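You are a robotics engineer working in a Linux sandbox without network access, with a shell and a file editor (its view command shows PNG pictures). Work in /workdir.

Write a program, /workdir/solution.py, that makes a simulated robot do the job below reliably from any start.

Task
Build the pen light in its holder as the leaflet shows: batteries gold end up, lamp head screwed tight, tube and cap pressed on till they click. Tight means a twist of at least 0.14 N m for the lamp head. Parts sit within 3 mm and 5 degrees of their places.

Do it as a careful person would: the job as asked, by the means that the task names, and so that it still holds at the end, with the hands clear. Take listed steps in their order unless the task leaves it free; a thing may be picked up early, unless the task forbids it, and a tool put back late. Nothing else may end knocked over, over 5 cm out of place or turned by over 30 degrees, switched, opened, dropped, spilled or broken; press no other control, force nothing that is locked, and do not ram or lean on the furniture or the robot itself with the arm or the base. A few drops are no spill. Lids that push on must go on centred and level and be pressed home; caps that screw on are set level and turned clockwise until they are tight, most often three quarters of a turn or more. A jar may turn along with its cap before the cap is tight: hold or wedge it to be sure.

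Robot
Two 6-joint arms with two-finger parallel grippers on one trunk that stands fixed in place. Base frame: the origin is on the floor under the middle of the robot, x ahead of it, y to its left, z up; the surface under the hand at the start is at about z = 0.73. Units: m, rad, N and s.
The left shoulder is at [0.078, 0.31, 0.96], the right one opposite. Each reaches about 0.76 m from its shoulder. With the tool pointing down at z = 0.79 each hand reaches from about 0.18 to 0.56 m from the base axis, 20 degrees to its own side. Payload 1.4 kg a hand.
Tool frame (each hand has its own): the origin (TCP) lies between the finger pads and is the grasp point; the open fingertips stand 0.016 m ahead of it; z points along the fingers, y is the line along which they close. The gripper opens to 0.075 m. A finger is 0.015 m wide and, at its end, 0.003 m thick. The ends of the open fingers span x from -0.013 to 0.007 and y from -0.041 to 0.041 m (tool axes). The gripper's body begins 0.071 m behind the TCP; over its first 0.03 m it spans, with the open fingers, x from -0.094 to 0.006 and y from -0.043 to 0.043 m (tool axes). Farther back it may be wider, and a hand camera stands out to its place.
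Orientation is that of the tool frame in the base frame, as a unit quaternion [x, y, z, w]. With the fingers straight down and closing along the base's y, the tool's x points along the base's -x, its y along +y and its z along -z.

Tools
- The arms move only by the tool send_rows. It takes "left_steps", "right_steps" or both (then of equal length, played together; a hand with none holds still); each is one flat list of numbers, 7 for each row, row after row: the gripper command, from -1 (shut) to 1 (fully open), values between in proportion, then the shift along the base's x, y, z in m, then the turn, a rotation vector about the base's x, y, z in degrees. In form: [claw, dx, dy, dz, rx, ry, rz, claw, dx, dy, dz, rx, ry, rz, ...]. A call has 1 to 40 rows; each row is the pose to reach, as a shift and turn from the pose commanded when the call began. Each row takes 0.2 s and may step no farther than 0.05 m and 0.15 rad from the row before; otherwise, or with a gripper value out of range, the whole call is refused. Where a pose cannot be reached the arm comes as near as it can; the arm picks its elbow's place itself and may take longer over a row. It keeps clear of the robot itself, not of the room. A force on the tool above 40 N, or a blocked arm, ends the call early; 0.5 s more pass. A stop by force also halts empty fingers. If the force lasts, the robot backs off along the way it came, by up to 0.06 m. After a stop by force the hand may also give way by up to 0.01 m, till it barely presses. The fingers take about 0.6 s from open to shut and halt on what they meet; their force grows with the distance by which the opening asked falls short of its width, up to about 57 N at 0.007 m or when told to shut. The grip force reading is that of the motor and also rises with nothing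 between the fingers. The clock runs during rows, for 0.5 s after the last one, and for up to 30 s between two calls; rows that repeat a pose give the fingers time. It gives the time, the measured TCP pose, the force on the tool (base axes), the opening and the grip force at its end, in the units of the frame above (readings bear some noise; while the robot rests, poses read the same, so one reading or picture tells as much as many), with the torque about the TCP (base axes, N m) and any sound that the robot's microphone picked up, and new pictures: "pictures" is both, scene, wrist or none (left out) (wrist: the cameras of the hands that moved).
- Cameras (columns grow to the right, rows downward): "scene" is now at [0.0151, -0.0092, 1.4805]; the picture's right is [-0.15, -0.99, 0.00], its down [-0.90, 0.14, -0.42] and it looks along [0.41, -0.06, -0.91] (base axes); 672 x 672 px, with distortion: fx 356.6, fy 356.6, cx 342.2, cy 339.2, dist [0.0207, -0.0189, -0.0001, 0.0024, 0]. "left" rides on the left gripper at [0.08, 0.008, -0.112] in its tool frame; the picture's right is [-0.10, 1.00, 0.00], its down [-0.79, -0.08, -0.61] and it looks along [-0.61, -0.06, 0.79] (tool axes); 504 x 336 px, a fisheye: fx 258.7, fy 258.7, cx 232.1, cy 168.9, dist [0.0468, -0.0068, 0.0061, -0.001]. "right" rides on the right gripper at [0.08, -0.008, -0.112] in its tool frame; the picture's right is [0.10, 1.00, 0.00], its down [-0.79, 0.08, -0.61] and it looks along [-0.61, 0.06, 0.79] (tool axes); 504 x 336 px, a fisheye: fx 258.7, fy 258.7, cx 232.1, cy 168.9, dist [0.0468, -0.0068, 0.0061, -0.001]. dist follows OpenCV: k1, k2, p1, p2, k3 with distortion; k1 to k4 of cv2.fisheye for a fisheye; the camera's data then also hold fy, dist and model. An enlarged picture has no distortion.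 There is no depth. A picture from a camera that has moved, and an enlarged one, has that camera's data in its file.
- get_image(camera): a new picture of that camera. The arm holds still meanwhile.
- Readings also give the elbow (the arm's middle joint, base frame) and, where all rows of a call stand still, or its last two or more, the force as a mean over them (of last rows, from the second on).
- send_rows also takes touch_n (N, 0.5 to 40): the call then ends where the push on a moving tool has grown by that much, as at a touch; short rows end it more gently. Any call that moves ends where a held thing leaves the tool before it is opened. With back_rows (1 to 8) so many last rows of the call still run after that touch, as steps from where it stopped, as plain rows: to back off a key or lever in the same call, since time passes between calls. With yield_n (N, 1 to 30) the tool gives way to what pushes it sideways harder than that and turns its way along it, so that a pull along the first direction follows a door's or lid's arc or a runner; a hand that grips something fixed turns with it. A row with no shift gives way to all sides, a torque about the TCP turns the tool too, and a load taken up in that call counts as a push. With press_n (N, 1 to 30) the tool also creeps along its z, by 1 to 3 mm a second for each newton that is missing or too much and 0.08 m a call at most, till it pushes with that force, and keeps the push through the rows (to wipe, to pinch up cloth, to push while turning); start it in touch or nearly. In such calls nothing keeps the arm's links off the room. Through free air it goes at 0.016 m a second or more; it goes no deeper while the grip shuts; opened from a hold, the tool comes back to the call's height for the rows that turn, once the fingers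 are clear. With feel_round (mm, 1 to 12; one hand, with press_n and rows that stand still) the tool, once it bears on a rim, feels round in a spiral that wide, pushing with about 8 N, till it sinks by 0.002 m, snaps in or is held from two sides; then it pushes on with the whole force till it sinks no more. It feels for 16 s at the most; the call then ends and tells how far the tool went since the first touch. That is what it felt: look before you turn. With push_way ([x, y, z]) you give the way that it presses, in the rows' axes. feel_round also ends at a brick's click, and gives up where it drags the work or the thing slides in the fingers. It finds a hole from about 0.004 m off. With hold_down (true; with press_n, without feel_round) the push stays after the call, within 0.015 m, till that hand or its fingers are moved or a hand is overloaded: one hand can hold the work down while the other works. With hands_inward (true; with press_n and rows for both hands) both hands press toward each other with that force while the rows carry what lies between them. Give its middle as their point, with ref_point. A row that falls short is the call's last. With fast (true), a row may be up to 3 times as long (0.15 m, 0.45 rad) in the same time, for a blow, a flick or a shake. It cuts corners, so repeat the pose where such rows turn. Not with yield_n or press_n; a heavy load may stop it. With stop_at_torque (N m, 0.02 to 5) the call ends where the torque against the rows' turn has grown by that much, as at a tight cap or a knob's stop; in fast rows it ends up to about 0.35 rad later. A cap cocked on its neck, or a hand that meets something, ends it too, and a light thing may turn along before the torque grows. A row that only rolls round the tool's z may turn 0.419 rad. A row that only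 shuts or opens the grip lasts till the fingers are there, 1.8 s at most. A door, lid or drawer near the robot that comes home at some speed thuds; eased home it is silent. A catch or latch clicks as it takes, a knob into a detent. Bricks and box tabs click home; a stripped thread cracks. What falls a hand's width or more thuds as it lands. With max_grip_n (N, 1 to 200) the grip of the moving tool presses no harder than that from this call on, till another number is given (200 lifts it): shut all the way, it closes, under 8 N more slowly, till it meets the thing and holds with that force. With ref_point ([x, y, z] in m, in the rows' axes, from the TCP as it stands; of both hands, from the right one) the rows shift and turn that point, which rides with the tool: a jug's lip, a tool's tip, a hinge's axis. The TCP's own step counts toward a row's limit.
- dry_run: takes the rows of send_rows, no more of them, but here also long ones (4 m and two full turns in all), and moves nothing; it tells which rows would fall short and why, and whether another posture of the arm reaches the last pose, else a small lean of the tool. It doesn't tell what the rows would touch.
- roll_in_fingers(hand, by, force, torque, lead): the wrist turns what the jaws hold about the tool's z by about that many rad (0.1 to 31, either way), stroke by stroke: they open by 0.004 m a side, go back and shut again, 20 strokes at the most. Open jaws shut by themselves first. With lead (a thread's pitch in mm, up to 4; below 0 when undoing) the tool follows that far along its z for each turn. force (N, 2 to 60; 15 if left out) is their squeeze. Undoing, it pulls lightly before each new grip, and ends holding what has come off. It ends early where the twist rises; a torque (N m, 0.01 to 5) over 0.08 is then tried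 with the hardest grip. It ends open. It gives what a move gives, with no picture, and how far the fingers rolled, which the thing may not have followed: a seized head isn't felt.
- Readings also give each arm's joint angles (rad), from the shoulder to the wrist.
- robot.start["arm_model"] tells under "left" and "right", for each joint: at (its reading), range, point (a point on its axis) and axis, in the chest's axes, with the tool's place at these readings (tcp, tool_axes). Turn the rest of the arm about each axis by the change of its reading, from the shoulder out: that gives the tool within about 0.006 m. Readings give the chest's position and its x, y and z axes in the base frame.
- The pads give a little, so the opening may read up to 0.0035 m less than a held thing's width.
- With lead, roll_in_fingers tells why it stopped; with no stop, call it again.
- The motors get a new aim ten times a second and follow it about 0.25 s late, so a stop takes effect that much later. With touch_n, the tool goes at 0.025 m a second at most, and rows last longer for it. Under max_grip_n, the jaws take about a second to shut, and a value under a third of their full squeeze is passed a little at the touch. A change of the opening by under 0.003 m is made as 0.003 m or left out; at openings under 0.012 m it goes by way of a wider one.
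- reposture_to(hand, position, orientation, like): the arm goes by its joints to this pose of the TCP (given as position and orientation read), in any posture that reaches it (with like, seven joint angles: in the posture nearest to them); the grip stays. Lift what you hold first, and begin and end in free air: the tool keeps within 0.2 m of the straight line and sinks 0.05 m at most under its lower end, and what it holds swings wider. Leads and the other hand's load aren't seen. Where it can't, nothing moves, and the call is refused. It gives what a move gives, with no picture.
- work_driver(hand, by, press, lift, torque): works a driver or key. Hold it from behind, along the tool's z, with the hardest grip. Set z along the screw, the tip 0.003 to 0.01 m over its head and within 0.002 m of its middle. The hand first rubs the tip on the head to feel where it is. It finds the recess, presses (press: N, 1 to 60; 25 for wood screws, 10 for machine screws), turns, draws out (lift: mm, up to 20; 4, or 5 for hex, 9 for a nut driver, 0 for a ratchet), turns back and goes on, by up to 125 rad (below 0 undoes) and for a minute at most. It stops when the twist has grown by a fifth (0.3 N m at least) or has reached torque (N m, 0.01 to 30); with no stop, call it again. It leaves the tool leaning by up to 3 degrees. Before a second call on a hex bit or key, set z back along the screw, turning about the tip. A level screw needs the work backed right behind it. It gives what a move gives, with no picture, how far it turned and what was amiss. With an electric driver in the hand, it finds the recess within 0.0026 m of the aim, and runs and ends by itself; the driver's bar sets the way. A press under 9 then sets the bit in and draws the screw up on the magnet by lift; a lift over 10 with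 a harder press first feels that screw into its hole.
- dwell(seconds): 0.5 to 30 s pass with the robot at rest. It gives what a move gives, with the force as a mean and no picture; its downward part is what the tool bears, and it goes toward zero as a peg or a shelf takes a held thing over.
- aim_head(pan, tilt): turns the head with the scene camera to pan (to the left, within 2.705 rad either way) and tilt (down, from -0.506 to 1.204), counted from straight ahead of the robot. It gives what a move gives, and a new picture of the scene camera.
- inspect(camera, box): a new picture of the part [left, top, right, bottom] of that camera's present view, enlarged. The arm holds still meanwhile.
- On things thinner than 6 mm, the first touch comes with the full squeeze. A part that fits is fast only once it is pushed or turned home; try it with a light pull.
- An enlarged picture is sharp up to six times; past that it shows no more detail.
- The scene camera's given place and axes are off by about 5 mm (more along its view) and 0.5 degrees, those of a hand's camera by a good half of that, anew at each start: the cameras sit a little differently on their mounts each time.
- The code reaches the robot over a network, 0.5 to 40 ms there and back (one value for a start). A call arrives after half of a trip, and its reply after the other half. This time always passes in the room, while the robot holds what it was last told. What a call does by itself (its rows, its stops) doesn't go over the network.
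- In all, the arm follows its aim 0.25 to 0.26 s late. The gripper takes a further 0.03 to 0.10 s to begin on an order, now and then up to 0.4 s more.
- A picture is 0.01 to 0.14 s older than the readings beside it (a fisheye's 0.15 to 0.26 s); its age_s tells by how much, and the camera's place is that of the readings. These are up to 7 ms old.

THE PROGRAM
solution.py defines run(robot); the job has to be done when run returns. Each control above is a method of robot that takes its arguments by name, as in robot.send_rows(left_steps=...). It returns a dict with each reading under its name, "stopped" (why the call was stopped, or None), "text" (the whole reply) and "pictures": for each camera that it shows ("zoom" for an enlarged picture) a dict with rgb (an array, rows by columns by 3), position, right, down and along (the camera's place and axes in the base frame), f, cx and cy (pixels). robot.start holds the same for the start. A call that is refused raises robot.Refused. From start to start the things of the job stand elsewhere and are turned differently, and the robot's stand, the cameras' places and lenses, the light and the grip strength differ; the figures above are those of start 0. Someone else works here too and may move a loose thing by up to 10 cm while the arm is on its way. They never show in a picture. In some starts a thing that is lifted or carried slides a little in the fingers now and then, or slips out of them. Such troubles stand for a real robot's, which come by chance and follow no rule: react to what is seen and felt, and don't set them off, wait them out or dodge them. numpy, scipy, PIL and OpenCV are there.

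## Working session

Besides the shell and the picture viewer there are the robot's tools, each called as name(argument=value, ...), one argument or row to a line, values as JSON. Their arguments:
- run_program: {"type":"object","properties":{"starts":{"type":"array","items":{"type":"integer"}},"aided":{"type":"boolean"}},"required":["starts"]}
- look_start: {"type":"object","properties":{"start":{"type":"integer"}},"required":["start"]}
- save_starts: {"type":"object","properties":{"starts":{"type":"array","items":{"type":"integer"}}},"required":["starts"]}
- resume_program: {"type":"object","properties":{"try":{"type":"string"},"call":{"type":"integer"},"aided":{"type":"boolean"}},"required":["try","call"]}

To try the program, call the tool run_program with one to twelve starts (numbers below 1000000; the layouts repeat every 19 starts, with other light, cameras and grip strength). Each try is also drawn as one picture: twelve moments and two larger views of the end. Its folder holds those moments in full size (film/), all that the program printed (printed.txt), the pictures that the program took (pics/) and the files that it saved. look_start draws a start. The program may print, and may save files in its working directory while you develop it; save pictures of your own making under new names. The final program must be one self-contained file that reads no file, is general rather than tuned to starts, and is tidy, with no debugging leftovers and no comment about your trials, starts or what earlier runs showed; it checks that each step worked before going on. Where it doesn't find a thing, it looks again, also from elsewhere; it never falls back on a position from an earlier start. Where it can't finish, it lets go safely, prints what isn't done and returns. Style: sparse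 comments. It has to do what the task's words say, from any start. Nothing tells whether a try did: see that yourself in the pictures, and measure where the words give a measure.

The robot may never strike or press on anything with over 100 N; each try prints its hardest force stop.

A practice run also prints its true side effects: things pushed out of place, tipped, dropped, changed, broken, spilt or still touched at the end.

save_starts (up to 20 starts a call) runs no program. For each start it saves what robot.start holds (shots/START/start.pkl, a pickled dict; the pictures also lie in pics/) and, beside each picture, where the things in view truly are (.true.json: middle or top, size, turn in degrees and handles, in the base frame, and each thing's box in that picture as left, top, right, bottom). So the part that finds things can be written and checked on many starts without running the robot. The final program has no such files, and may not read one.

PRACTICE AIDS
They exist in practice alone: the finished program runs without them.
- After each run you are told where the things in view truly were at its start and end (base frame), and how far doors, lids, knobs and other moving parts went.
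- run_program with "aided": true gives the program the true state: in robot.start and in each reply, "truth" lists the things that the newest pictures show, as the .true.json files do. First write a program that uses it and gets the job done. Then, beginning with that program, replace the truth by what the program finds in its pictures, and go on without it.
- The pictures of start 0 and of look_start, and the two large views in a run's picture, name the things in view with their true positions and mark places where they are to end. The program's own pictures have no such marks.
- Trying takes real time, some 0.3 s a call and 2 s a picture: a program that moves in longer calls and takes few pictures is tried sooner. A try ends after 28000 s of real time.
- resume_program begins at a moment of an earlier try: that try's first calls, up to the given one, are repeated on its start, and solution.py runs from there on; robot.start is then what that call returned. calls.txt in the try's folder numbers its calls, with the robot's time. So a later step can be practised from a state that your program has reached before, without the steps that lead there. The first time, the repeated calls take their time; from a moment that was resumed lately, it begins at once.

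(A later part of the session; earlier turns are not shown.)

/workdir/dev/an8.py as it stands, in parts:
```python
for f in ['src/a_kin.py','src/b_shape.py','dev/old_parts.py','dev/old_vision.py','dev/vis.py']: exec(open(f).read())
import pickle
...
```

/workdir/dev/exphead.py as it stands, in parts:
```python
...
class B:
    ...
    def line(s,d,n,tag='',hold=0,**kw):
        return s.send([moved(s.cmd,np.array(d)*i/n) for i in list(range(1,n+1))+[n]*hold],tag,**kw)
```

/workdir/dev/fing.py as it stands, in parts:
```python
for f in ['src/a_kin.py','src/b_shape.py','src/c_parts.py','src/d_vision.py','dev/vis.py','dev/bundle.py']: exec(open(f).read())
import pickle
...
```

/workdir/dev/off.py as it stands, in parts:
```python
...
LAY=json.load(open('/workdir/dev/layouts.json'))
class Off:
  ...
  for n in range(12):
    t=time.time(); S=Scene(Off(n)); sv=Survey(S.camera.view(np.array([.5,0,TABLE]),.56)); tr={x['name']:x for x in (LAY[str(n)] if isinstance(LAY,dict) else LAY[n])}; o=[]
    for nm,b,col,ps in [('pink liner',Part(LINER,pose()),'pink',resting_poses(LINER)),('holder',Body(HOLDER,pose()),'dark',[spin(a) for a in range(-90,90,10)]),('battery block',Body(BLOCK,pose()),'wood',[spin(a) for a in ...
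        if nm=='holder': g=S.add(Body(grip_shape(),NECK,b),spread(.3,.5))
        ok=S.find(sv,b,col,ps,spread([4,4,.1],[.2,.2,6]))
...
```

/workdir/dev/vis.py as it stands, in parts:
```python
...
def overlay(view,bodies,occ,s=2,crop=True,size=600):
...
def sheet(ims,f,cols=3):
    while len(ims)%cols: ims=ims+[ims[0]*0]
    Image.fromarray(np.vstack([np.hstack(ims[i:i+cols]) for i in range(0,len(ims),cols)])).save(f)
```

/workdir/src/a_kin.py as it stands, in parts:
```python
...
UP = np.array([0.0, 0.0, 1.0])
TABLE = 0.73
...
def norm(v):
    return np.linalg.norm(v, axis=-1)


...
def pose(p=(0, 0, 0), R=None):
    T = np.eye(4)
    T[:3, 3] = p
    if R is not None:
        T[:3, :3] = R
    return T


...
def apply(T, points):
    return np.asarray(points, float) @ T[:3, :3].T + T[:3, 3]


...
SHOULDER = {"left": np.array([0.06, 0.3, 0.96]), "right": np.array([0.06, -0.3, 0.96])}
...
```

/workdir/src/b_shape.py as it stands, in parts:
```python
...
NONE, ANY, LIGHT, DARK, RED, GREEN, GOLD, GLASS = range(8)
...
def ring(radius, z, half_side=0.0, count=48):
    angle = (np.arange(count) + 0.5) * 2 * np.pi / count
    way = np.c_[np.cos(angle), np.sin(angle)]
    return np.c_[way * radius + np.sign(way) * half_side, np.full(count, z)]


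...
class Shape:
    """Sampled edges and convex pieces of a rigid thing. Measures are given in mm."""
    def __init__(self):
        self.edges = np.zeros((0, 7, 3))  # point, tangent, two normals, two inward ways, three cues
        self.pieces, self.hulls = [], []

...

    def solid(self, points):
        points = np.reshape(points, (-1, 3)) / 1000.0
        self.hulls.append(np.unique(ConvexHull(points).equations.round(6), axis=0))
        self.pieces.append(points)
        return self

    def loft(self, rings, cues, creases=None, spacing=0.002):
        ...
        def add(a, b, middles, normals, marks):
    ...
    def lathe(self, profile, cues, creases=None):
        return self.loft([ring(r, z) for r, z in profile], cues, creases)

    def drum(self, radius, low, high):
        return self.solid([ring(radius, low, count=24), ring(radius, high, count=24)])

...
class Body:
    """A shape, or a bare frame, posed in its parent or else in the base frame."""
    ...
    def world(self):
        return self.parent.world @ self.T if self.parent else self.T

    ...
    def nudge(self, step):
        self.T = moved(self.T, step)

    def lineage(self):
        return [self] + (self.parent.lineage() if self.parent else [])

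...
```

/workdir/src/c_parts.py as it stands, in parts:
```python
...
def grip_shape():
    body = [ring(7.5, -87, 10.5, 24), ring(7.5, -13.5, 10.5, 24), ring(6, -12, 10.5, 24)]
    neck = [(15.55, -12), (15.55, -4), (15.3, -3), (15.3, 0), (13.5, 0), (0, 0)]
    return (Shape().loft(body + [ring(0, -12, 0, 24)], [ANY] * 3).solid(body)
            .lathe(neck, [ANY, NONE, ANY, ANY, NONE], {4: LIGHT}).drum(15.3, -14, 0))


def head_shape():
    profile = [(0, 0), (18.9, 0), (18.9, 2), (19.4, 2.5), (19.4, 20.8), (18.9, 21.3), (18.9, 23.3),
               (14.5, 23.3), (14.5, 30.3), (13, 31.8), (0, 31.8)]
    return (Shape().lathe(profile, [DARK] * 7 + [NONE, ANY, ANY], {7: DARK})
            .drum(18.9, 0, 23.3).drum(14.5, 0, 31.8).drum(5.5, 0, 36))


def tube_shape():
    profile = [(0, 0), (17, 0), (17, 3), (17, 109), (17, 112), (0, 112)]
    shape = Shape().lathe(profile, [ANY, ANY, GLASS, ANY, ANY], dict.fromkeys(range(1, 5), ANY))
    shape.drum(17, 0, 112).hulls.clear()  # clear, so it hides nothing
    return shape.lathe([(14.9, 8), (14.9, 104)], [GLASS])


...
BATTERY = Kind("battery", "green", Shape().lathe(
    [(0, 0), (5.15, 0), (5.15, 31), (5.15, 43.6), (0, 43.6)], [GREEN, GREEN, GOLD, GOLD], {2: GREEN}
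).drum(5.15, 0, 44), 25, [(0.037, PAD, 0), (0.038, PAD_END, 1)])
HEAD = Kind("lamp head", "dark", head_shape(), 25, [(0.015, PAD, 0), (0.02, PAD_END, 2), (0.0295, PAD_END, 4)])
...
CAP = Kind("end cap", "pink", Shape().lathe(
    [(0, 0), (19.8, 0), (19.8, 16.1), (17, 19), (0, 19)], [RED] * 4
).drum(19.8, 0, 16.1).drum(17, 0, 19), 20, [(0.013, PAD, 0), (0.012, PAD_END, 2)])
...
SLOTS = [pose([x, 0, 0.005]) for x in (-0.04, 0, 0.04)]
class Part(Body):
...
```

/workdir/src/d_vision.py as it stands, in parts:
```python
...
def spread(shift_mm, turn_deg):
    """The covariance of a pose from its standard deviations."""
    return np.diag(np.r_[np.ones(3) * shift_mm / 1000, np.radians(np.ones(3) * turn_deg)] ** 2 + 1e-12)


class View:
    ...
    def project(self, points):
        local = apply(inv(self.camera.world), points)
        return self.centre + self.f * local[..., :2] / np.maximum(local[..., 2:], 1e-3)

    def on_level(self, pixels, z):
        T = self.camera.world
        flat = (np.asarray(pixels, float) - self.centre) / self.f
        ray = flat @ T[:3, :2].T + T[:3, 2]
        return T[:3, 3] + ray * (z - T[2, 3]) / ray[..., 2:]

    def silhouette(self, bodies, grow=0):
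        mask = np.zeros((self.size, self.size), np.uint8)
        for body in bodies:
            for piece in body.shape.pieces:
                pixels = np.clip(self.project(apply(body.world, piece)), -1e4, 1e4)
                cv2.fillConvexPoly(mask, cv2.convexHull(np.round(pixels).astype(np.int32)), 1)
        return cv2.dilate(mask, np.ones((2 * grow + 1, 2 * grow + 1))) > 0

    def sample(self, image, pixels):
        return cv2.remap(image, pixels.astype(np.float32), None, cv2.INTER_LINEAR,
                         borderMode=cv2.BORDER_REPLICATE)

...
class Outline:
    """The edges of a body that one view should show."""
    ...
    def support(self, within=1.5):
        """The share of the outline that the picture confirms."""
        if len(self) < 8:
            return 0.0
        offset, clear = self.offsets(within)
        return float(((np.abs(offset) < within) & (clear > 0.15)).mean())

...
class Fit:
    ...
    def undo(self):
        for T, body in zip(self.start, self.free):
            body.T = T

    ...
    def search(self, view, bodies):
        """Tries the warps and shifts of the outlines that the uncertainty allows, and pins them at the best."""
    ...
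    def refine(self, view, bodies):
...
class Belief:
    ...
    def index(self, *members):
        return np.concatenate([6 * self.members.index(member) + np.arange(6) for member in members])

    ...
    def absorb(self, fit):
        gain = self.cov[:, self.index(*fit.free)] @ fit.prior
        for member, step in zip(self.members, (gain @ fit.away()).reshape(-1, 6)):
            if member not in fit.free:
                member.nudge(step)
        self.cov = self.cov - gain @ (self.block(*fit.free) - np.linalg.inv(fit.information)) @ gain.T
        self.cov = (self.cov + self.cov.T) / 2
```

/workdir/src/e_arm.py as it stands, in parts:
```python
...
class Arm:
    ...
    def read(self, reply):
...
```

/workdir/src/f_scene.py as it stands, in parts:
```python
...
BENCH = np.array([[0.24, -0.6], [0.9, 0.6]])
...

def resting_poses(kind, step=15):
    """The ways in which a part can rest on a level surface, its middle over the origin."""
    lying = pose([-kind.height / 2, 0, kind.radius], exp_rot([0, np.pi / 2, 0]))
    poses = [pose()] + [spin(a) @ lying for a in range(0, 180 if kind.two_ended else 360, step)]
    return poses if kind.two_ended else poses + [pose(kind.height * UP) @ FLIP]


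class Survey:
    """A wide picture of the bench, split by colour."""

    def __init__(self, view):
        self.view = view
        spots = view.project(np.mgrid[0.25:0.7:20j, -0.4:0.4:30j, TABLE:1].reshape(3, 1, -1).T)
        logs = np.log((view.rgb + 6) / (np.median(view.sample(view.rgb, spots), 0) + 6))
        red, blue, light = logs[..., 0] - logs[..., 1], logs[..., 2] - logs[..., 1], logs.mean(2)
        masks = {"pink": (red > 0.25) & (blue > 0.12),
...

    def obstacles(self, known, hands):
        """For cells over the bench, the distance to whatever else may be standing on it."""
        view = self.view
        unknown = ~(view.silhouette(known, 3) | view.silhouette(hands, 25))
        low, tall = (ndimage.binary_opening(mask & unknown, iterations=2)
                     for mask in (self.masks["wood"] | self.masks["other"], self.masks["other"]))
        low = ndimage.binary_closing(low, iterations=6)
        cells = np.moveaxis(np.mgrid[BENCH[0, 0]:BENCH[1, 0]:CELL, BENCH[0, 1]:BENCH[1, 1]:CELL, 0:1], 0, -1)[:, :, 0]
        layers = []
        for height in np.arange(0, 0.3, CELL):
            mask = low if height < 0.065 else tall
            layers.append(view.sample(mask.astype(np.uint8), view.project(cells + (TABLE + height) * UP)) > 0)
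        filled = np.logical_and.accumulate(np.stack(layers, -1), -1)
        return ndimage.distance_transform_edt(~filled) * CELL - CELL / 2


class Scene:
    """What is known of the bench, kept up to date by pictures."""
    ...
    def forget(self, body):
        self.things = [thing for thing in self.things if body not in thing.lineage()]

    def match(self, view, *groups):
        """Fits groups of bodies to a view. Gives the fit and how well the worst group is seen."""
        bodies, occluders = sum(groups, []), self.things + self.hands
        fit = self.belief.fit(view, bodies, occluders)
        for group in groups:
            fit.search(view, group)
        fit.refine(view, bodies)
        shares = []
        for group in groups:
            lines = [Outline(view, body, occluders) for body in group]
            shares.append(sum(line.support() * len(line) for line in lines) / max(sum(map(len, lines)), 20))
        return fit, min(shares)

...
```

View /workdir/tmp/a.png

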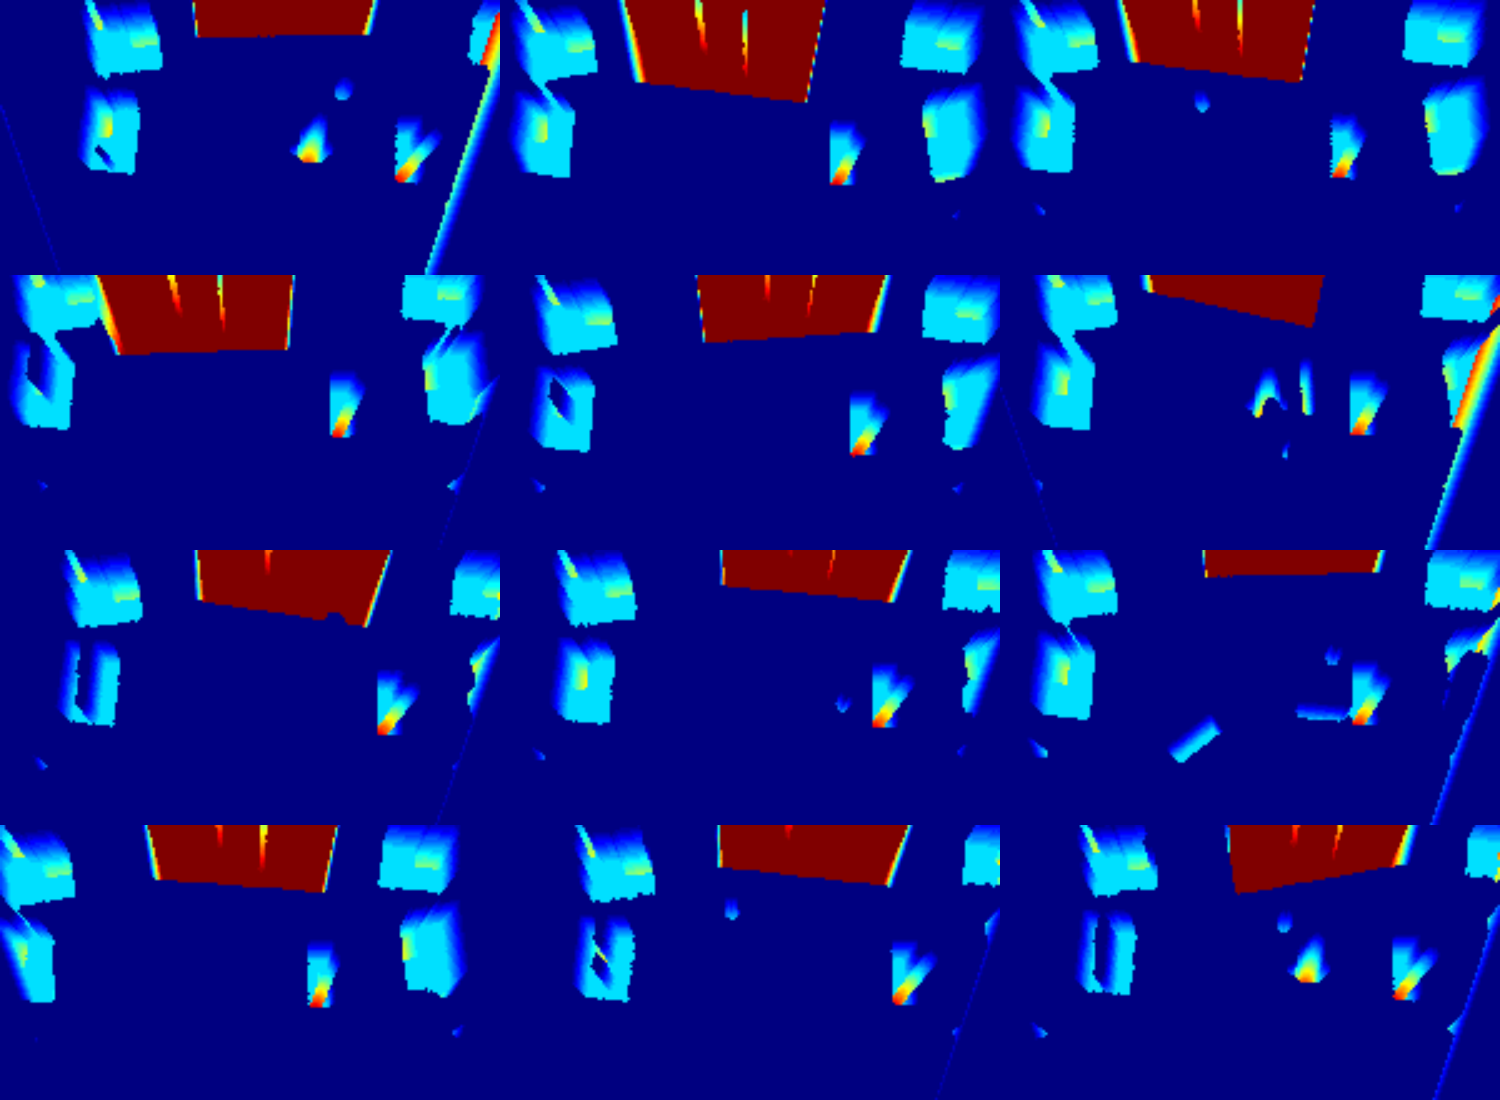

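```bash
cd /workdir && python3 - <<'E'
import re
def sub(f,a,b):
    s=open(f).read(); assert a in s,(f,a); open(f,'w').write(s.replace(a,b))
sub('src/b_shape.py',"self.pieces, self.hulls = [], []","self.pieces, self.tinted, self.hulls = [], [], []")
sub('src/b_shape.py',"    def solid(self, points):\n",'    def solid(self, points, tinted=True):\n        """A convex piece; a tinted one has the colour by which the thing is found."""\n')
sub('src/b_shape.py',"        self.pieces.append(points)\n","        self.pieces.append(points)\n        self.tinted.append(tinted)\n")
sub('src/b_shape.py','''def drum(self, radius, low, high):
        return self.solid([ring(radius, low, count=24), ring(radius, high, count=24)])''','''def drum(self, radius, low, high, tinted=True):
        return self.solid([ring(radius, low, count=24), ring(radius, high, count=24)], tinted)''')
sub('src/c_parts.py',"ring(7.5, -87,","ring(7.5, -55,")
sub('src/c_parts.py',"[ANY] * 3).solid(body)","[ANY] * 3).solid(body, False)")
sub('src/c_parts.py',".drum(15.3, -14, 0)",".drum(15.3, -14, 0, False)")
sub('src/c_parts.py',".drum(14.5, 0, 31.8).drum(5.5, 0, 36)",".drum(14.5, 21, 31.8).drum(11, 30, 32, False).drum(5.5, 30, 36, False)")
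sub('src/c_parts.py',").drum(5.15, 0, 44), 25,",").drum(5.15, 0, 31).drum(5.15, 29, 43.6, False), 25,")
sub('src/c_parts.py',"[(0, 0), (19.8, 0), (19.8, 16.1), (17, 19), (0, 19)], [RED] * 4","[(0, 0), (17.4, 0), (19.8, 0), (19.8, 16.1), (17, 19), (0, 19)], [NONE] + [RED] * 4, {1: ANY}")
s=open('src/d_vision.py').read(); a=s.index("    def silhouette"); b=s.index("    def sample(")
s=s[:a]+'''    def draw(self, bodies):
        """Marks 1 where the bodies should show their tint, and 2 on the rest of them."""
        pieces = [(apply(body.world, piece), tinted) for body in bodies
                  for piece, tinted in zip(body.shape.pieces, body.shape.tinted)]
        marks, eye = np.zeros((self.size, self.size), np.uint8), self.camera.world[:3, 3]
        for points, tinted in sorted(pieces, key=lambda piece: -norm(piece[0].mean(0) - eye)):
            pixels = np.round(16 * np.clip(self.project(points), -1e3, 2e3)).astype(np.int32)
            cv2.fillConvexPoly(marks, cv2.convexHull(pixels), 1 if tinted else 2, shift=4)
        return marks

'''+s[b:]
open('src/d_vision.py','w').write(s)
s=open('src/f_scene.py').read(); a=s.index("class Survey"); b=s.index("    def obstacles")
s=s[:a]+'''def grown(mask, pixels):
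    return cv2.dilate(np.uint8(mask > 0), np.ones((2 * pixels + 1, 2 * pixels + 1))) > 0


class Survey:
    """A picture of the bench, split by how its colours differ from the table's."""

    def __init__(self, view, table=None):
        spots = view.project(np.mgrid[0.25:0.7:20j, -0.4:0.4:30j, TABLE:1].reshape(3, 1, -1).T)
        self.view, self.table = view, np.median(view.sample(view.rgb, spots), 0) if table is None else table
        logs = np.log((view.rgb + 6) / (self.table + 6))
        red, blue, light = logs[..., 0] - logs[..., 1], logs[..., 2] - logs[..., 1], logs.mean(2)
        masks = {"pink": (red > 0.25) & (blue > 0.12),
                 "dark": (light < -0.6) & (blue > -0.03) & (np.abs(red) < 0.25),
                 "glass": (blue > 0.15) & (blue < 0.5) & (red < -0.04) & (red > -0.25) & (light > -0.6),
                 "green": (red < -0.1) & (blue < 0),
                 "wood": (red + 0.1 * light > 0.05) & (blue < -0.05),
                 "other": (blue > 0.14) | (red < -0.12) | (light < -1)}
        self.masks = {name: ~grown(~grown(mask, 1), 1) for name, mask in masks.items()}
        patches = ndimage.label(self.masks["wood"] | grown(self.masks["green"], 2))[0]
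        self.masks["block"] = np.isin(patches, patches[self.masks["green"]])

    def stamp(self, body, family):
        """Weights that favour the colour on a body and its absence round it, and their corner."""
        marks = self.view.draw([body] + family)
        around = grown(marks, 3)
        left, top, wide, high = cv2.boundingRect(np.uint8(around))
        inside, around = (mask[top:top + high, left:left + wide] for mask in (marks == 1, around))
        rim = around & ~inside
        return inside / max(inside.sum(), 1) - rim / max(rim.sum(), 1), left, top

    def patches(self, colour, known):
        return np.where(grown(self.view.draw(known), 1), 0.4, self.masks[colour]).astype(np.float32)

    def likeness(self, body, family, patches):
        stamp, left, top = self.stamp(body, family)
        return (stamp * patches[top:top + stamp.shape[0], left:left + stamp.shape[1]]).sum()

    def candidates(self, body, family, patches, poses):
        """Poses on the table whose silhouettes match the patches, best first."""
        view, found = self.view, []
        _, _, stats, middles = cv2.connectedComponentsWithStats(np.uint8(patches == 1))
        for (x, y, wide, high, area), middle in zip(stats[1:], middles[1:]):
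            if area < 10 or not within_reach(view.on_level([middle[0], y + high], TABLE)):
                continue
            for T in poses:
                body.T = pose(TABLE * UP) @ T
                level = body.middle[2]
                body.nudge(view.on_level(middle, level) - body.middle)
                stamp, left, top = self.stamp(body, family)
                if not 0 < 0.15 * (stamp > 0).sum() < area:
                    break
                anchor = np.clip(np.round(middle).astype(int) - [left, top], 0, np.array(stamp.shape[::-1]) - 1)
                margin = max(stamp.shape)
                x0, y0 = max(x - margin, 0), max(y - margin, 0)
                match = cv2.filter2D(patches[y0:y + high + margin, x0:x + wide + margin], -1, stamp,
                                     anchor=anchor.tolist())
                _, score, _, best = cv2.minMaxLoc(match[y - y0:y - y0 + high, x - x0:x - x0 + wide])
                body.nudge(view.on_level(np.add(best, [x, y]), level) - body.middle)
                if score > 0.3 and within_reach(body.middle):
                    found.append((score, body.T))
        return [T for _, T in sorted(found, key=lambda pair: -pair[0])]

'''+s[b:]
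s=s.replace("~(view.silhouette(known, 3) | view.silhouette(hands, 25))","~(grown(view.draw(known), 3) | grown(view.draw(hands), 25))")
s=s.replace('''def resting_poses''','''def within_reach(point):
    near = min(norm((point - shoulder)[:2]) for shoulder in SHOULDER.values()) < 0.76
    return near and (point[:2] > BENCH[0] - 0.04).all() and (point[:2] < BENCH[1]).all()


def resting_poses''')
a=s.index("    def match(")
s=s[:a]+'''    def tally(self, view, bodies):
        """How many points of the bodies' outlines the view confirms, and of how many."""
        lines = [Outline(view, body, self.things + self.hands) for body in bodies]
        return sum(line.support() * len(line) for line in lines), max(sum(map(len, lines)), 20)

    def match(self, view, *groups):
        bodies = sum(groups, [])
        fit = self.belief.fit(view, bodies, self.things + self.hands)
        for group in groups:
            fit.search(view, group)
        fit.refine(view, bodies)
        return fit

    def confirm(self, view, *groups, need=0.5):
        """Learns from the view if it shows each group of bodies about where it is expected."""
        fit = self.match(view, *groups)
        if any(np.divide(*self.tally(view, group)) < need for group in groups):
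            fit.undo()
            return False
        self.belief.absorb(fit)
        return True

    def find(self, survey, body, colour, poses, cov):
        """Looks closer at the likeliest places of a body, and adds it where it fits best."""
        family = [thing for thing in self.things if body in thing.lineage()]
        known = [thing for thing in self.things + self.hands if thing not in family]
        candidates = survey.candidates(body, family, survey.patches(colour, known), poses)
        self.add(body, cov)
        for _ in range(3):
            if not candidates:
                break
            middles = np.array([Body(body.shape, T).middle for T in candidates])
            near = norm(middles - middles[0]) < 0.04
            close = Survey(self.camera.view(middles[0], 0.16), survey.table)
            patches, tried = close.patches(colour, known), []
            for k in np.flatnonzero(near)[:8]:
                body.T = candidates[k]
                fit = self.match(close.view, [body] + family)
                seen, count = self.tally(close.view, [body] + family)
                tried.append((k, 2 * seen - count, count, close.likeness(body, family, patches), body.T[2, 2]))
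                fit.undo()
            ks, edges, counts, likeness, upright = np.transpose(tried)
            print(colour, np.round(np.c_[edges / counts.max(), likeness, upright] * 100).astype(int).tolist())  #DBG
            best = np.argmax(edges / counts.max() + 2 * likeness + 0.15 * upright)
            body.T = candidates[int(ks[best])]
            if likeness[best] > 0.4 and self.confirm(close.view, [body] + family):
                return True
            candidates = [T for T, done in zip(candidates, near) if not done]
        self.forget(body)
        return False
'''
open('src/f_scene.py','w').write(s)
sub('dev/off.py',"pose()),'wood'","pose()),'block'")
sub('dev/off.py',"        if nm=='holder': g=","        if nm=='battery block': [S.add(Part(BATTERY,T,b),spread([.4,.4,.1],1.5)) for T in SLOTS]\n        if nm=='holder': g=")
E
python3 dev/off.py > tmp/o.txt; grep -v '^[a-z]' tmp/o.txt; head -14 tmp/o.txt | cut -c1-150
```

```text
0 liner [ 2.3 -2.7 -0. ] 1 older None 1 block [ 3.3 -2.4  0. ] 1  head [ 4.6 -2.1  0. ] 1  tube [ 5.7 -5.4  0.1] 0 d cap None 0 4.0 0.2
1 liner [-8.1  3.4 -0. ] 1 older [-5.4  2.2 -0. ] 1 block [-4.1  3.7  0. ] 1  head [-12.4   0.4  -0. ] -1  tube [-4.1  1.2 -0.1] -0 d cap [-5.   2.2  0.5] 1 5.1 0.1
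2 liner [ 6.6  0.5 -0. ] 1 older [5.8 1.2 0. ] 1 block [ 8.5  2.2 -0. ] 1  head [8.8 0.6 0. ] 1  tube [8.  1.7 0. ] 0 d cap [6.9 1.9 0.5] 1 5.2 0.2
3 liner [ 1.1  5.1 -0. ] 1 older [1.1 4.9 0. ] 1 block [1.4 6.6 0. ] 1  head [2.2 6.6 0. ] 1  tube [5.2 7.  0. ] 0 d cap [4.  7.4 0.5] 1 4.0 0.1
4 liner [-1.3  5.1 -0. ] 1 older [ 0.3  4.8 -0. ] 1 block [-25.1 184.   -9. ] 1  head [-4.2  3.4 -0. ] -1  tube [ 3.3  4.5 -0. ] -0 d cap [2.7 3.7 0.5] 1 4.7 0.1
5 liner [ 0.7  3.8 -0. ] 1 older [ 3.3  5.3 -0. ] 1 block [5.2 5.2 0. ] 1  head [-4.2  3.6 -0. ] -1  tube None 0 d cap [-4.6 -1.1 10.8] -0 4.0 0.1
6 liner [-4.8 -9.3 -0. ] 1 older [-4.5 -8.2 -0. ] 1 block [-3.1 -6.3 -0. ] 1  head [-12.1  -9.   -0. ] -1  tube [-3.4 -4.8 -0.1] -0 d cap [-3.3 -5.8  0.5] 1 4.1 0.1
7 liner [10.8  3.3 -0. ] 1 older [7.6 3.7 0. ] 1 block [-44.2 217.6  -9. ] 1  head [ 1.6  7.9 -0. ] -1  tube [9.2 4.6 0.1] 0 d cap [9.6 6.1 0.5] 1 4.8 0.1
8 liner [15.6  1.5 -0. ] 1 older [13.5  2.3 -0. ] 1 block None 1  head None 0  tube None 0 d cap [12.7  3.5  0.5] 1 3.8 0.2
9 liner [-5.3  5.6 -0. ] 1 older [-2.4  5.4 -0. ] 1 block [ 21.  200.4  -9. ] 1  head [-2.8  5.5  0. ] 1  tube [-0.1  6.8 -0. ] -0 d cap [2.5 6.6 0.5] 1 5.3 0.1
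10 liner [ 1.9  5.4 -0. ] 1 older [1.2 6.3 0. ] 1 block [-0.6  6.9  0. ] 1  head [-0.1  8.8  0. ] 1  tube [ 0.3  7.5 -0. ] -0 d cap [1.3 6.  0.5] 1 3.9 0.2
11 liner [14.8  1.5 -0. ] 1 older None 1 block [16.8  1.7  0. ] 1  head [16.8  2.7  0. ] 1  tube [15.   6.4  0.2] 0 d cap [16.3  5.5  0.5] 1 4.1 0.1
pink [[93, 85, 100], [-41, 43, 0]]
dark [[-59, 30, 100], [-60, 31, 100], [-71, 26, 100], [-66, 27, 100], [-69, 28, 100]]
block [[81, 49, 100], [81, 49, 100], [81, 48, 100], [76, 46, 100], [29, 31, 100], [-7, 28, 100], [-19, 29, 100]]
dark [[56, 62, 100], [-2, 41, 0], [-18, 41, 0], [0, 37, 0], [5, 35, 0], [80, 58, -100], [21, 33, 0], [-17, 36, 0]]
glass [[78, 87, 0], [79, 87, 0], [-16, 67, 0], [22, 86, 0]]
pink [[-21, 53, 0], [-45, 46, 0], [-20, 45, 0], [-21, 48, 0], [-3, 45, 0], [-35, 44, 0], [-20, 44, 0], [-12, 41, 0]]
0 liner [ 2.3 -2.7 -0. ] 1 older None 1 block [ 3.3 -2.4  0. ] 1  head [ 4.6 -2.1  0. ] 1  tube [ 5.7 -5.4  0.1] 0 d cap None 0 4.0 0.2
pink [[68, 85, 100]]
dark [[86, 77, 100], [86, 77, 100], [86, 77, 100], [59, 66, 100], [86, 77, 100], [58, 66, 100], [59, 66, 100], [58, 66, 100]]
block [[81, 53, 100], [81, 53, 100], [81, 53, 100], [81, 53, 100], [7, 28, 100], [-10, 27, 100]]
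dark [[-21, 47, 0], [-30, 37, 0], [-64, 48, 0], [-33, 31, 0], [-37, 28, 0], [-57, 40, 0], [-66, 48, 0], [-46, 56, 0]]
dark [[74, 38, 100], [-1, 41, 0], [-4, 37, 0], [-11, 38, 0], [-7, 43, 0], [71, 69, -100], [3, 44, 0], [20, 57, 0]]
glass [[77, 87, 0], [77, 87, 0], [45, 87, 0], [-30, 60, 0]]
pink [[31, 93, -100], [48, 90, 100], [-19, 58, 0], [-31, 50, 0], [-28, 57, 0], [-17, 46, 0], [-3, 58, 0], [-10, 47, 0]]
```

```bash
cd /workdir && sed -i 's/t=time.time(); S=Scene(Off(n));/t=time.time(); S=Scene(Off(n)); S.arms=[];/' dev/off.py && cat > tmp/t.py <<'E'
__name__='x'; exec(open('dev/off.py').read())
ims=[]
for n in (1,4,5,6):
    S=Scene(Off(n)); S.arms=[]; sv=Survey(S.camera.view(np.array([.5,0,TABLE]),.56)); tr={x['name']:x for x in (LAY[str(n)] if isinstance(LAY,dict) else LAY[n])}
    b=S.add(Part(HEAD,pose([*tr['lamp head']['centre'][:2],TABLE])),spread([4,4,.1],.2)); v=S.camera.view(b.middle,.16); S.match(v,[b]); c=Survey(v,sv.table)
    ims.append(overlay(v,[b],[],s=4,size=350)); v.rgb=np.dstack([c.masks['dark']*255,v.draw([b])*100,v.rgb[...,1]]).astype(np.float32); ims.append(overlay(v,[b],[],s=4,size=350))
sheet(ims,'tmp/a.png',4)
E
python3 tmp/t.py
```

```text
(no output)
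```

View /workdir/tmp/a.png

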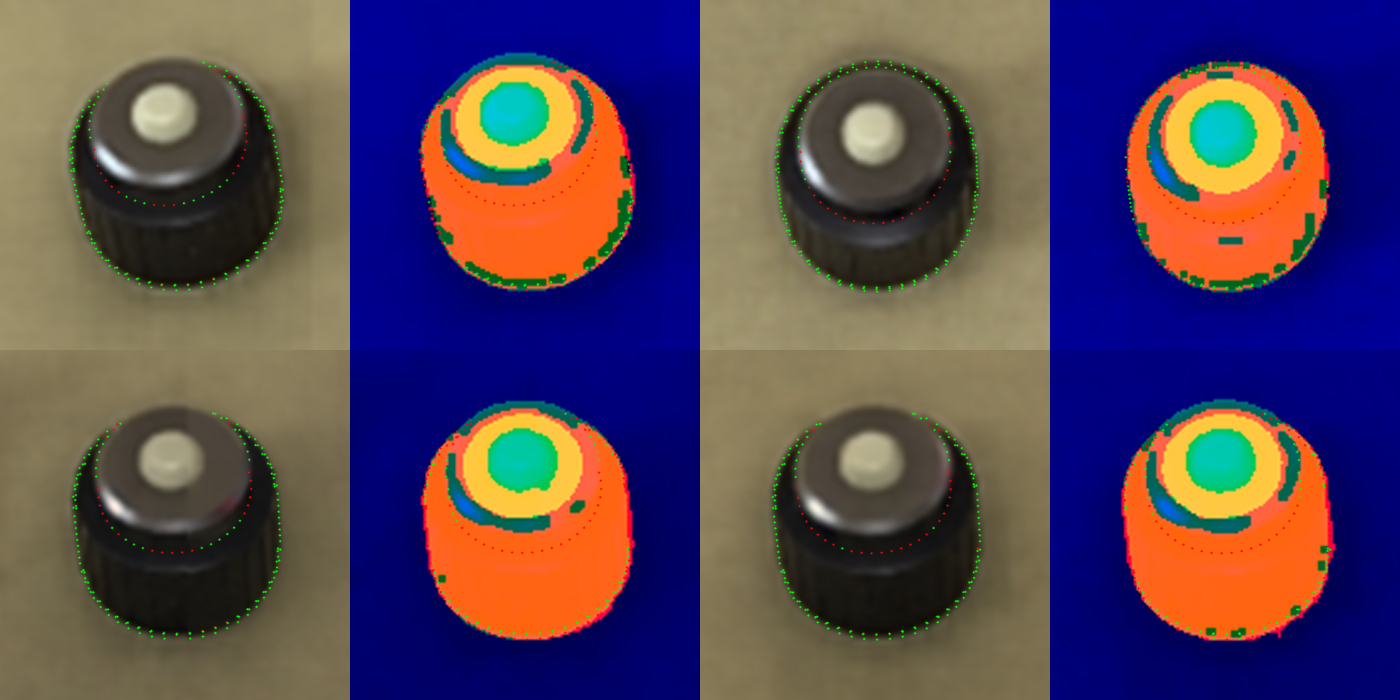

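```bash
cd /workdir && cat > dev/ed.py <<'E'
def sub(f,a,b,n=1):
    f=f if '/' in f else next(iter(__import__('glob').glob(f'/workdir/src/{f}_*.py')))
    s=open(f).read(); assert a in s,(f,a); assert n==0 or s.count(a)==n,(f,a,s.count(a)); open(f,'w').write(s.replace(a,b))
def between(f,a,b,new):
    f=f if '/' in f else next(iter(__import__('glob').glob(f'/workdir/src/{f}_*.py')))
    s=open(f).read(); i=s.index(a); j=s.index(b,i+1) if b else len(s); open(f,'w').write(s[:i]+new+s[j:])
E
python3 - <<'E'
exec(open('dev/ed.py').read())
between('c','def head_shape','def tube_shape','''def head_shape():
    profile = [(0, 0), (18.9, 0), (18.9, 2), (19.4, 2.5), (19.4, 20.8), (18.9, 21.3), (18.9, 23.3),
               (14.5, 23.3), (14.5, 30.3), (13, 31.8), (0, 31.8)]
    dome = [(0, 32), (5.7, 32.1), (5.2, 34), (3.5, 35.4), (0, 36)]
    return (Shape().lathe(profile, [DARK] * 7 + [ANY] * 3).lathe(dome, [LIGHT] * 4)
            .drum(18.9, 0, 23.3).drum(14.3, 21, 30.5).drum(5.5, 30, 35.5, False))


''')
sub('f',"(light < -0.6) & (blue > -0.03) & (np.abs(red) < 0.25)","((light < -0.9) | (light < -0.5) & (blue > 0.03)) & (np.abs(red) < 0.25)")
E
python3 dev/off.py > tmp/o.txt; grep -v '^[a-z]' tmp/o.txt;  grep -e '-100' tmp/o.txt | cut -c1-110
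```

```text
0 liner [ 2.4 -2.8 -0. ] 1 older [ 3.3 -3.9  0. ] 1 block [ 3.4 -2.3  0. ] 1  head [ 4.8 -2.1 -0.2] 1  tube [ 5.6 -5.1  0.1] 0 d cap [ 3.7 -6.5  0.5] 1 4.0 0.2
1 liner [-8.1  3.4 -0. ] 1 older [-4.7  2.8 -0. ] 1 block [-3.4  4.3  0. ] 1  head [-3.4  3.3 -0.2] 1  tube [-3.2  2.2 -0.1] -0 d cap [-4.   3.1  0.5] 1 4.3 0.2
2 liner [ 6.6  0.5 -0. ] 1 older [5.8 1.1 0. ] 1 block [ 6.3  2.5 -0. ] 1  head [ 6.8  1.5 -0.2] 1  tube [5.9 2.3 0.1] 0 d cap [5.2 2.1 0.5] 1 5.1 0.2
3 liner [ 1.1  5.1 -0. ] 1 older [1.1 5.3 0. ] 1 block [3.  6.3 0. ] 1  head [ 3.5  6.7 -0.2] 1  tube [6.4 7.1 0. ] 0 d cap [5.4 7.4 0.5] 1 4.0 0.1
4 liner [-1.3  5.1 -0. ] 1 older [ 0.3  5.5 -0. ] 1 block [-25.3 184.7  -9. ] 1  head [ 1.2  4.5 -0.2] 1  tube [ 3.6  5.5 -0. ] -0 d cap [3.1 4.5 0.5] 1 4.0 0.1
5 liner [ 1.9  3.8 -0. ] 1 older [ 4.3  4.2 -0. ] 1 block [4.9 4.8 0. ] 1  head [ 4.   4.3 -0.2] 1  tube [ 4.2  0.4 -0.1] -0 d cap [4.3 0.9 0.5] 1 3.1 0.1
6 liner [-4.8 -9.3 -0. ] 1 older [-4.5 -8.8 -0. ] 1 block [-1.6 -7.3 -0. ] 1  head [-1.5 -9.1 -0.2] 1  tube [-1.5 -5.3 -0.1] -0 d cap [-1.5 -6.6  0.5] 1 3.3 0.2
7 liner [10.8  3.3 -0. ] 1 older [7.6 4.2 0. ] 1 block [-44.  218.1  -9. ] 1  head [ 9.   4.6 -0.2] 1  tube [8.7 5.2 0.1] 0 d cap [9.4 6.4 0.5] 1 4.2 0.1
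8 liner [15.6  1.5 -0. ] 1 older [13.5  1.8 -0. ] 1 block [15.5  4.3 -0. ] 1  head [14.5  2.7 -0.2] 1  tube [12.3  3.9  0. ] 0 d cap [12.6  4.9  0.5] 1 3.5 0.1
9 liner [-2.5  3.9 -0. ] 1 older [-1.4  3.8 -0. ] 1 block [ 25.  198.5  -9. ] 1  head [ 0.8  4.1 -0.2] 1  tube [ 2.8  4.6 -0. ] -0 d cap [3.7 4.6 0.5] 1 4.1 0.2
10 liner [ 1.9  5.4 -0. ] 1 older [2.7 6.1 0. ] 1 block [0.9 6.3 0. ] 1  head [ 0.1  8.6 -0.2] 1  tube [ 1.   7.3 -0. ] -0 d cap [2.3 5.7 0.5] 1 3.6 0.1
11 liner [14.8  1.5 -0. ] 1 older [15.2  2.7  0. ] 1 block [16.1  2.2  0. ] 1  head [17.1  3.2 -0.2] 1  tube [15.6  5.9  0.2] 0 d cap [16.8  5.   0.5] 1 4.1 0.1
dark [[84, 80, 100], [72, 76, -100], [0, 58, 0], [17, 62, 0], [6, 63, 0], [7, 44, 0], [2, 35, 0], [24, 56, 0]]
pink [[55, 96, 100], [47, 90, 0], [24, 87, 0], [21, 98, -100], [29, 89, 0], [47, 91, 0], [26, 88, 0], [45, 88,
dark [[-32, 40, 0], [-22, 38, 0], [-41, 44, 0], [-34, 30, 0], [-54, 4, 0], [-55, 37, -100], [-49, 13, 0], [-37
dark [[89, 84, 100], [-19, 41, 0], [-6, 36, 0], [71, 79, -100], [20, 61, 0], [-10, 42, 0], [19, 72, 0], [2, 70
pink [[31, 94, -100], [47, 91, 100], [-16, 59, 0], [-33, 50, 0], [-21, 60, 0], [-16, 47, 0], [-2, 58, 0], [-14
dark [[-34, 30, 0], [-36, 34, 0], [-34, 25, 0], [-36, 31, 0], [-51, 36, 0], [-37, 40, 0], [-31, 31, 0], [-48, 
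dark [[-30, 31, 0], [-30, 31, 0], [-35, 32, 0], [-43, 28, 0], [-53, 54, 0], [-42, 32, 0], [-43, 32, -100], [-3
dark [[72, 65, 100], [-13, 37, 0], [-14, 33, 0], [-5, 37, 0], [-12, 38, 0], [-24, 35, 0], [4, 39, 0], [51, 60,
pink [[50, 90, 100], [48, 95, -100], [-24, 49, 0], [-12, 47, 0], [-28, 52, 0], [-10, 53, 0], [-21, 49, 0], [-5
dark [[-21, 30, 0], [-6, 42, 0], [-48, 32, -100], [-18, 29, 0], [-67, 54, 0], [-37, 38, 0], [-40, 45, 0], [-54
pink [[50, 95, 100], [24, 96, -100], [-7, 53, 0], [-3, 54, 0], [-10, 50, 0], [-21, 50, 0], [-28, 61, 0], [-14,
dark [[-18, 34, 0], [-33, 20, 0], [-9, 34, 0], [-15, 32, 0], [-47, 31, -100], [-34, 31, 0], [-22, 38, 0], [-15
dark [[-20, 33, 0], [-28, 27, 0], [-5, 32, 0], [4, 37, 0], [-18, 31, 0], [-29, 32, -100], [-8, 26, 0], [-3, 32
dark [[90, 86, 100], [9, 53, 0], [7, 52, 0], [0, 38, 0], [11, 53, 0], [14, 57, 0], [21, 67, 0], [68, 79, -100]
pink [[45, 91, 100], [34, 92, -100], [-12, 55, 0], [-24, 55, 0], [-36, 56, 0], [-12, 49, 0], [-17, 53, 0], [-2
dark [[75, 85, 100], [67, 82, -100], [11, 66, 0], [6, 65, 0], [13, 58, 0], [7, 65, 0], [8, 68, 0], [10, 58, 0]
pink [[48, 92, -100], [52, 92, 100], [-16, 59, 0], [-10, 51, 0], [-5, 54, 0], [-41, 62, 0], [-9, 49, 0], [-26,
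dark [[85, 84, 100], [71, 80, -100], [-14, 43, 0], [7, 68, 0], [-20, 40, 0], [3, 65, 0], [2, 57, 0], [4, 62, 0
pink [[26, 96, -100], [55, 96, 100], [-21, 56, 0], [-3, 55, 0], [-22, 62, 0], [-5, 54, 0], [-14, 58, 0], [-17,
dark [[-37, 30, 0], [-52, 30, 0], [-39, 40, 0], [-26, 29, 0], [-54, 46, 0], [-50, 49, 0], [-57, 37, -100], [-1
pink [[24, 93, -100], [55, 92, 100], [-14, 58, 0], [14, 64, 0], [12, 63, 0], [-19, 58, 0], [14, 62, 0], [-16, 
dark [[-56, 54, 0], [-17, 44, 0], [-52, 51, 0], [-35, 32, -100], [-28, 40, 0], [-35, 33, 0], [-43, 45, 0], [-3
dark [[84, 69, 100], [-17, 40, 0], [-24, 34, 0], [-19, 41, 0], [-16, 40, 0], [-21, 40, 0], [56, 63, -100], [23
pink [[52, 93, -100], [52, 91, 100], [-5, 61, 0], [5, 60, 0], [-7, 49, 0], [-9, 58, 0], [-29, 59, 0], [-14, 39
dark [[80, 80, 100], [-20, 32, 0], [-22, 36, 0], [2, 49, 0], [-16, 40, 0], [71, 73, -100], [-1, 40, 0], [0, 52
pink [[21, 95, -100], [50, 92, 100], [-5, 67, 0], [12, 69, 0], [24, 68, 0], [21, 69, 0], [0, 65, 0], [-3, 68, 
dark [[94, 66, 100], [-18, 41, 0], [-19, 38, 0], [-21, 39, 0], [-20, 34, 0], [9, 37, 0], [60, 59, -100], [15, 
pink [[52, 96, 100], [22, 96, -100], [-17, 57, 0], [-12, 55, 0], [-9, 59, 0], [-22, 52, 0], [-10, 56, 0], [-26
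dark [[-18, 42, 0], [-51, 54, 0], [-50, 56, 0], [-17, 29, 0], [-45, 32, -100], [-49, 34, 0], [-37, 29, 0], [-4
pink [[50, 96, 100], [21, 96, -100], [-34, 62, 0], [-10, 54, 0], [-17, 53, 0], [-48, 63, 0], [-14, 54, 0], [-1
```

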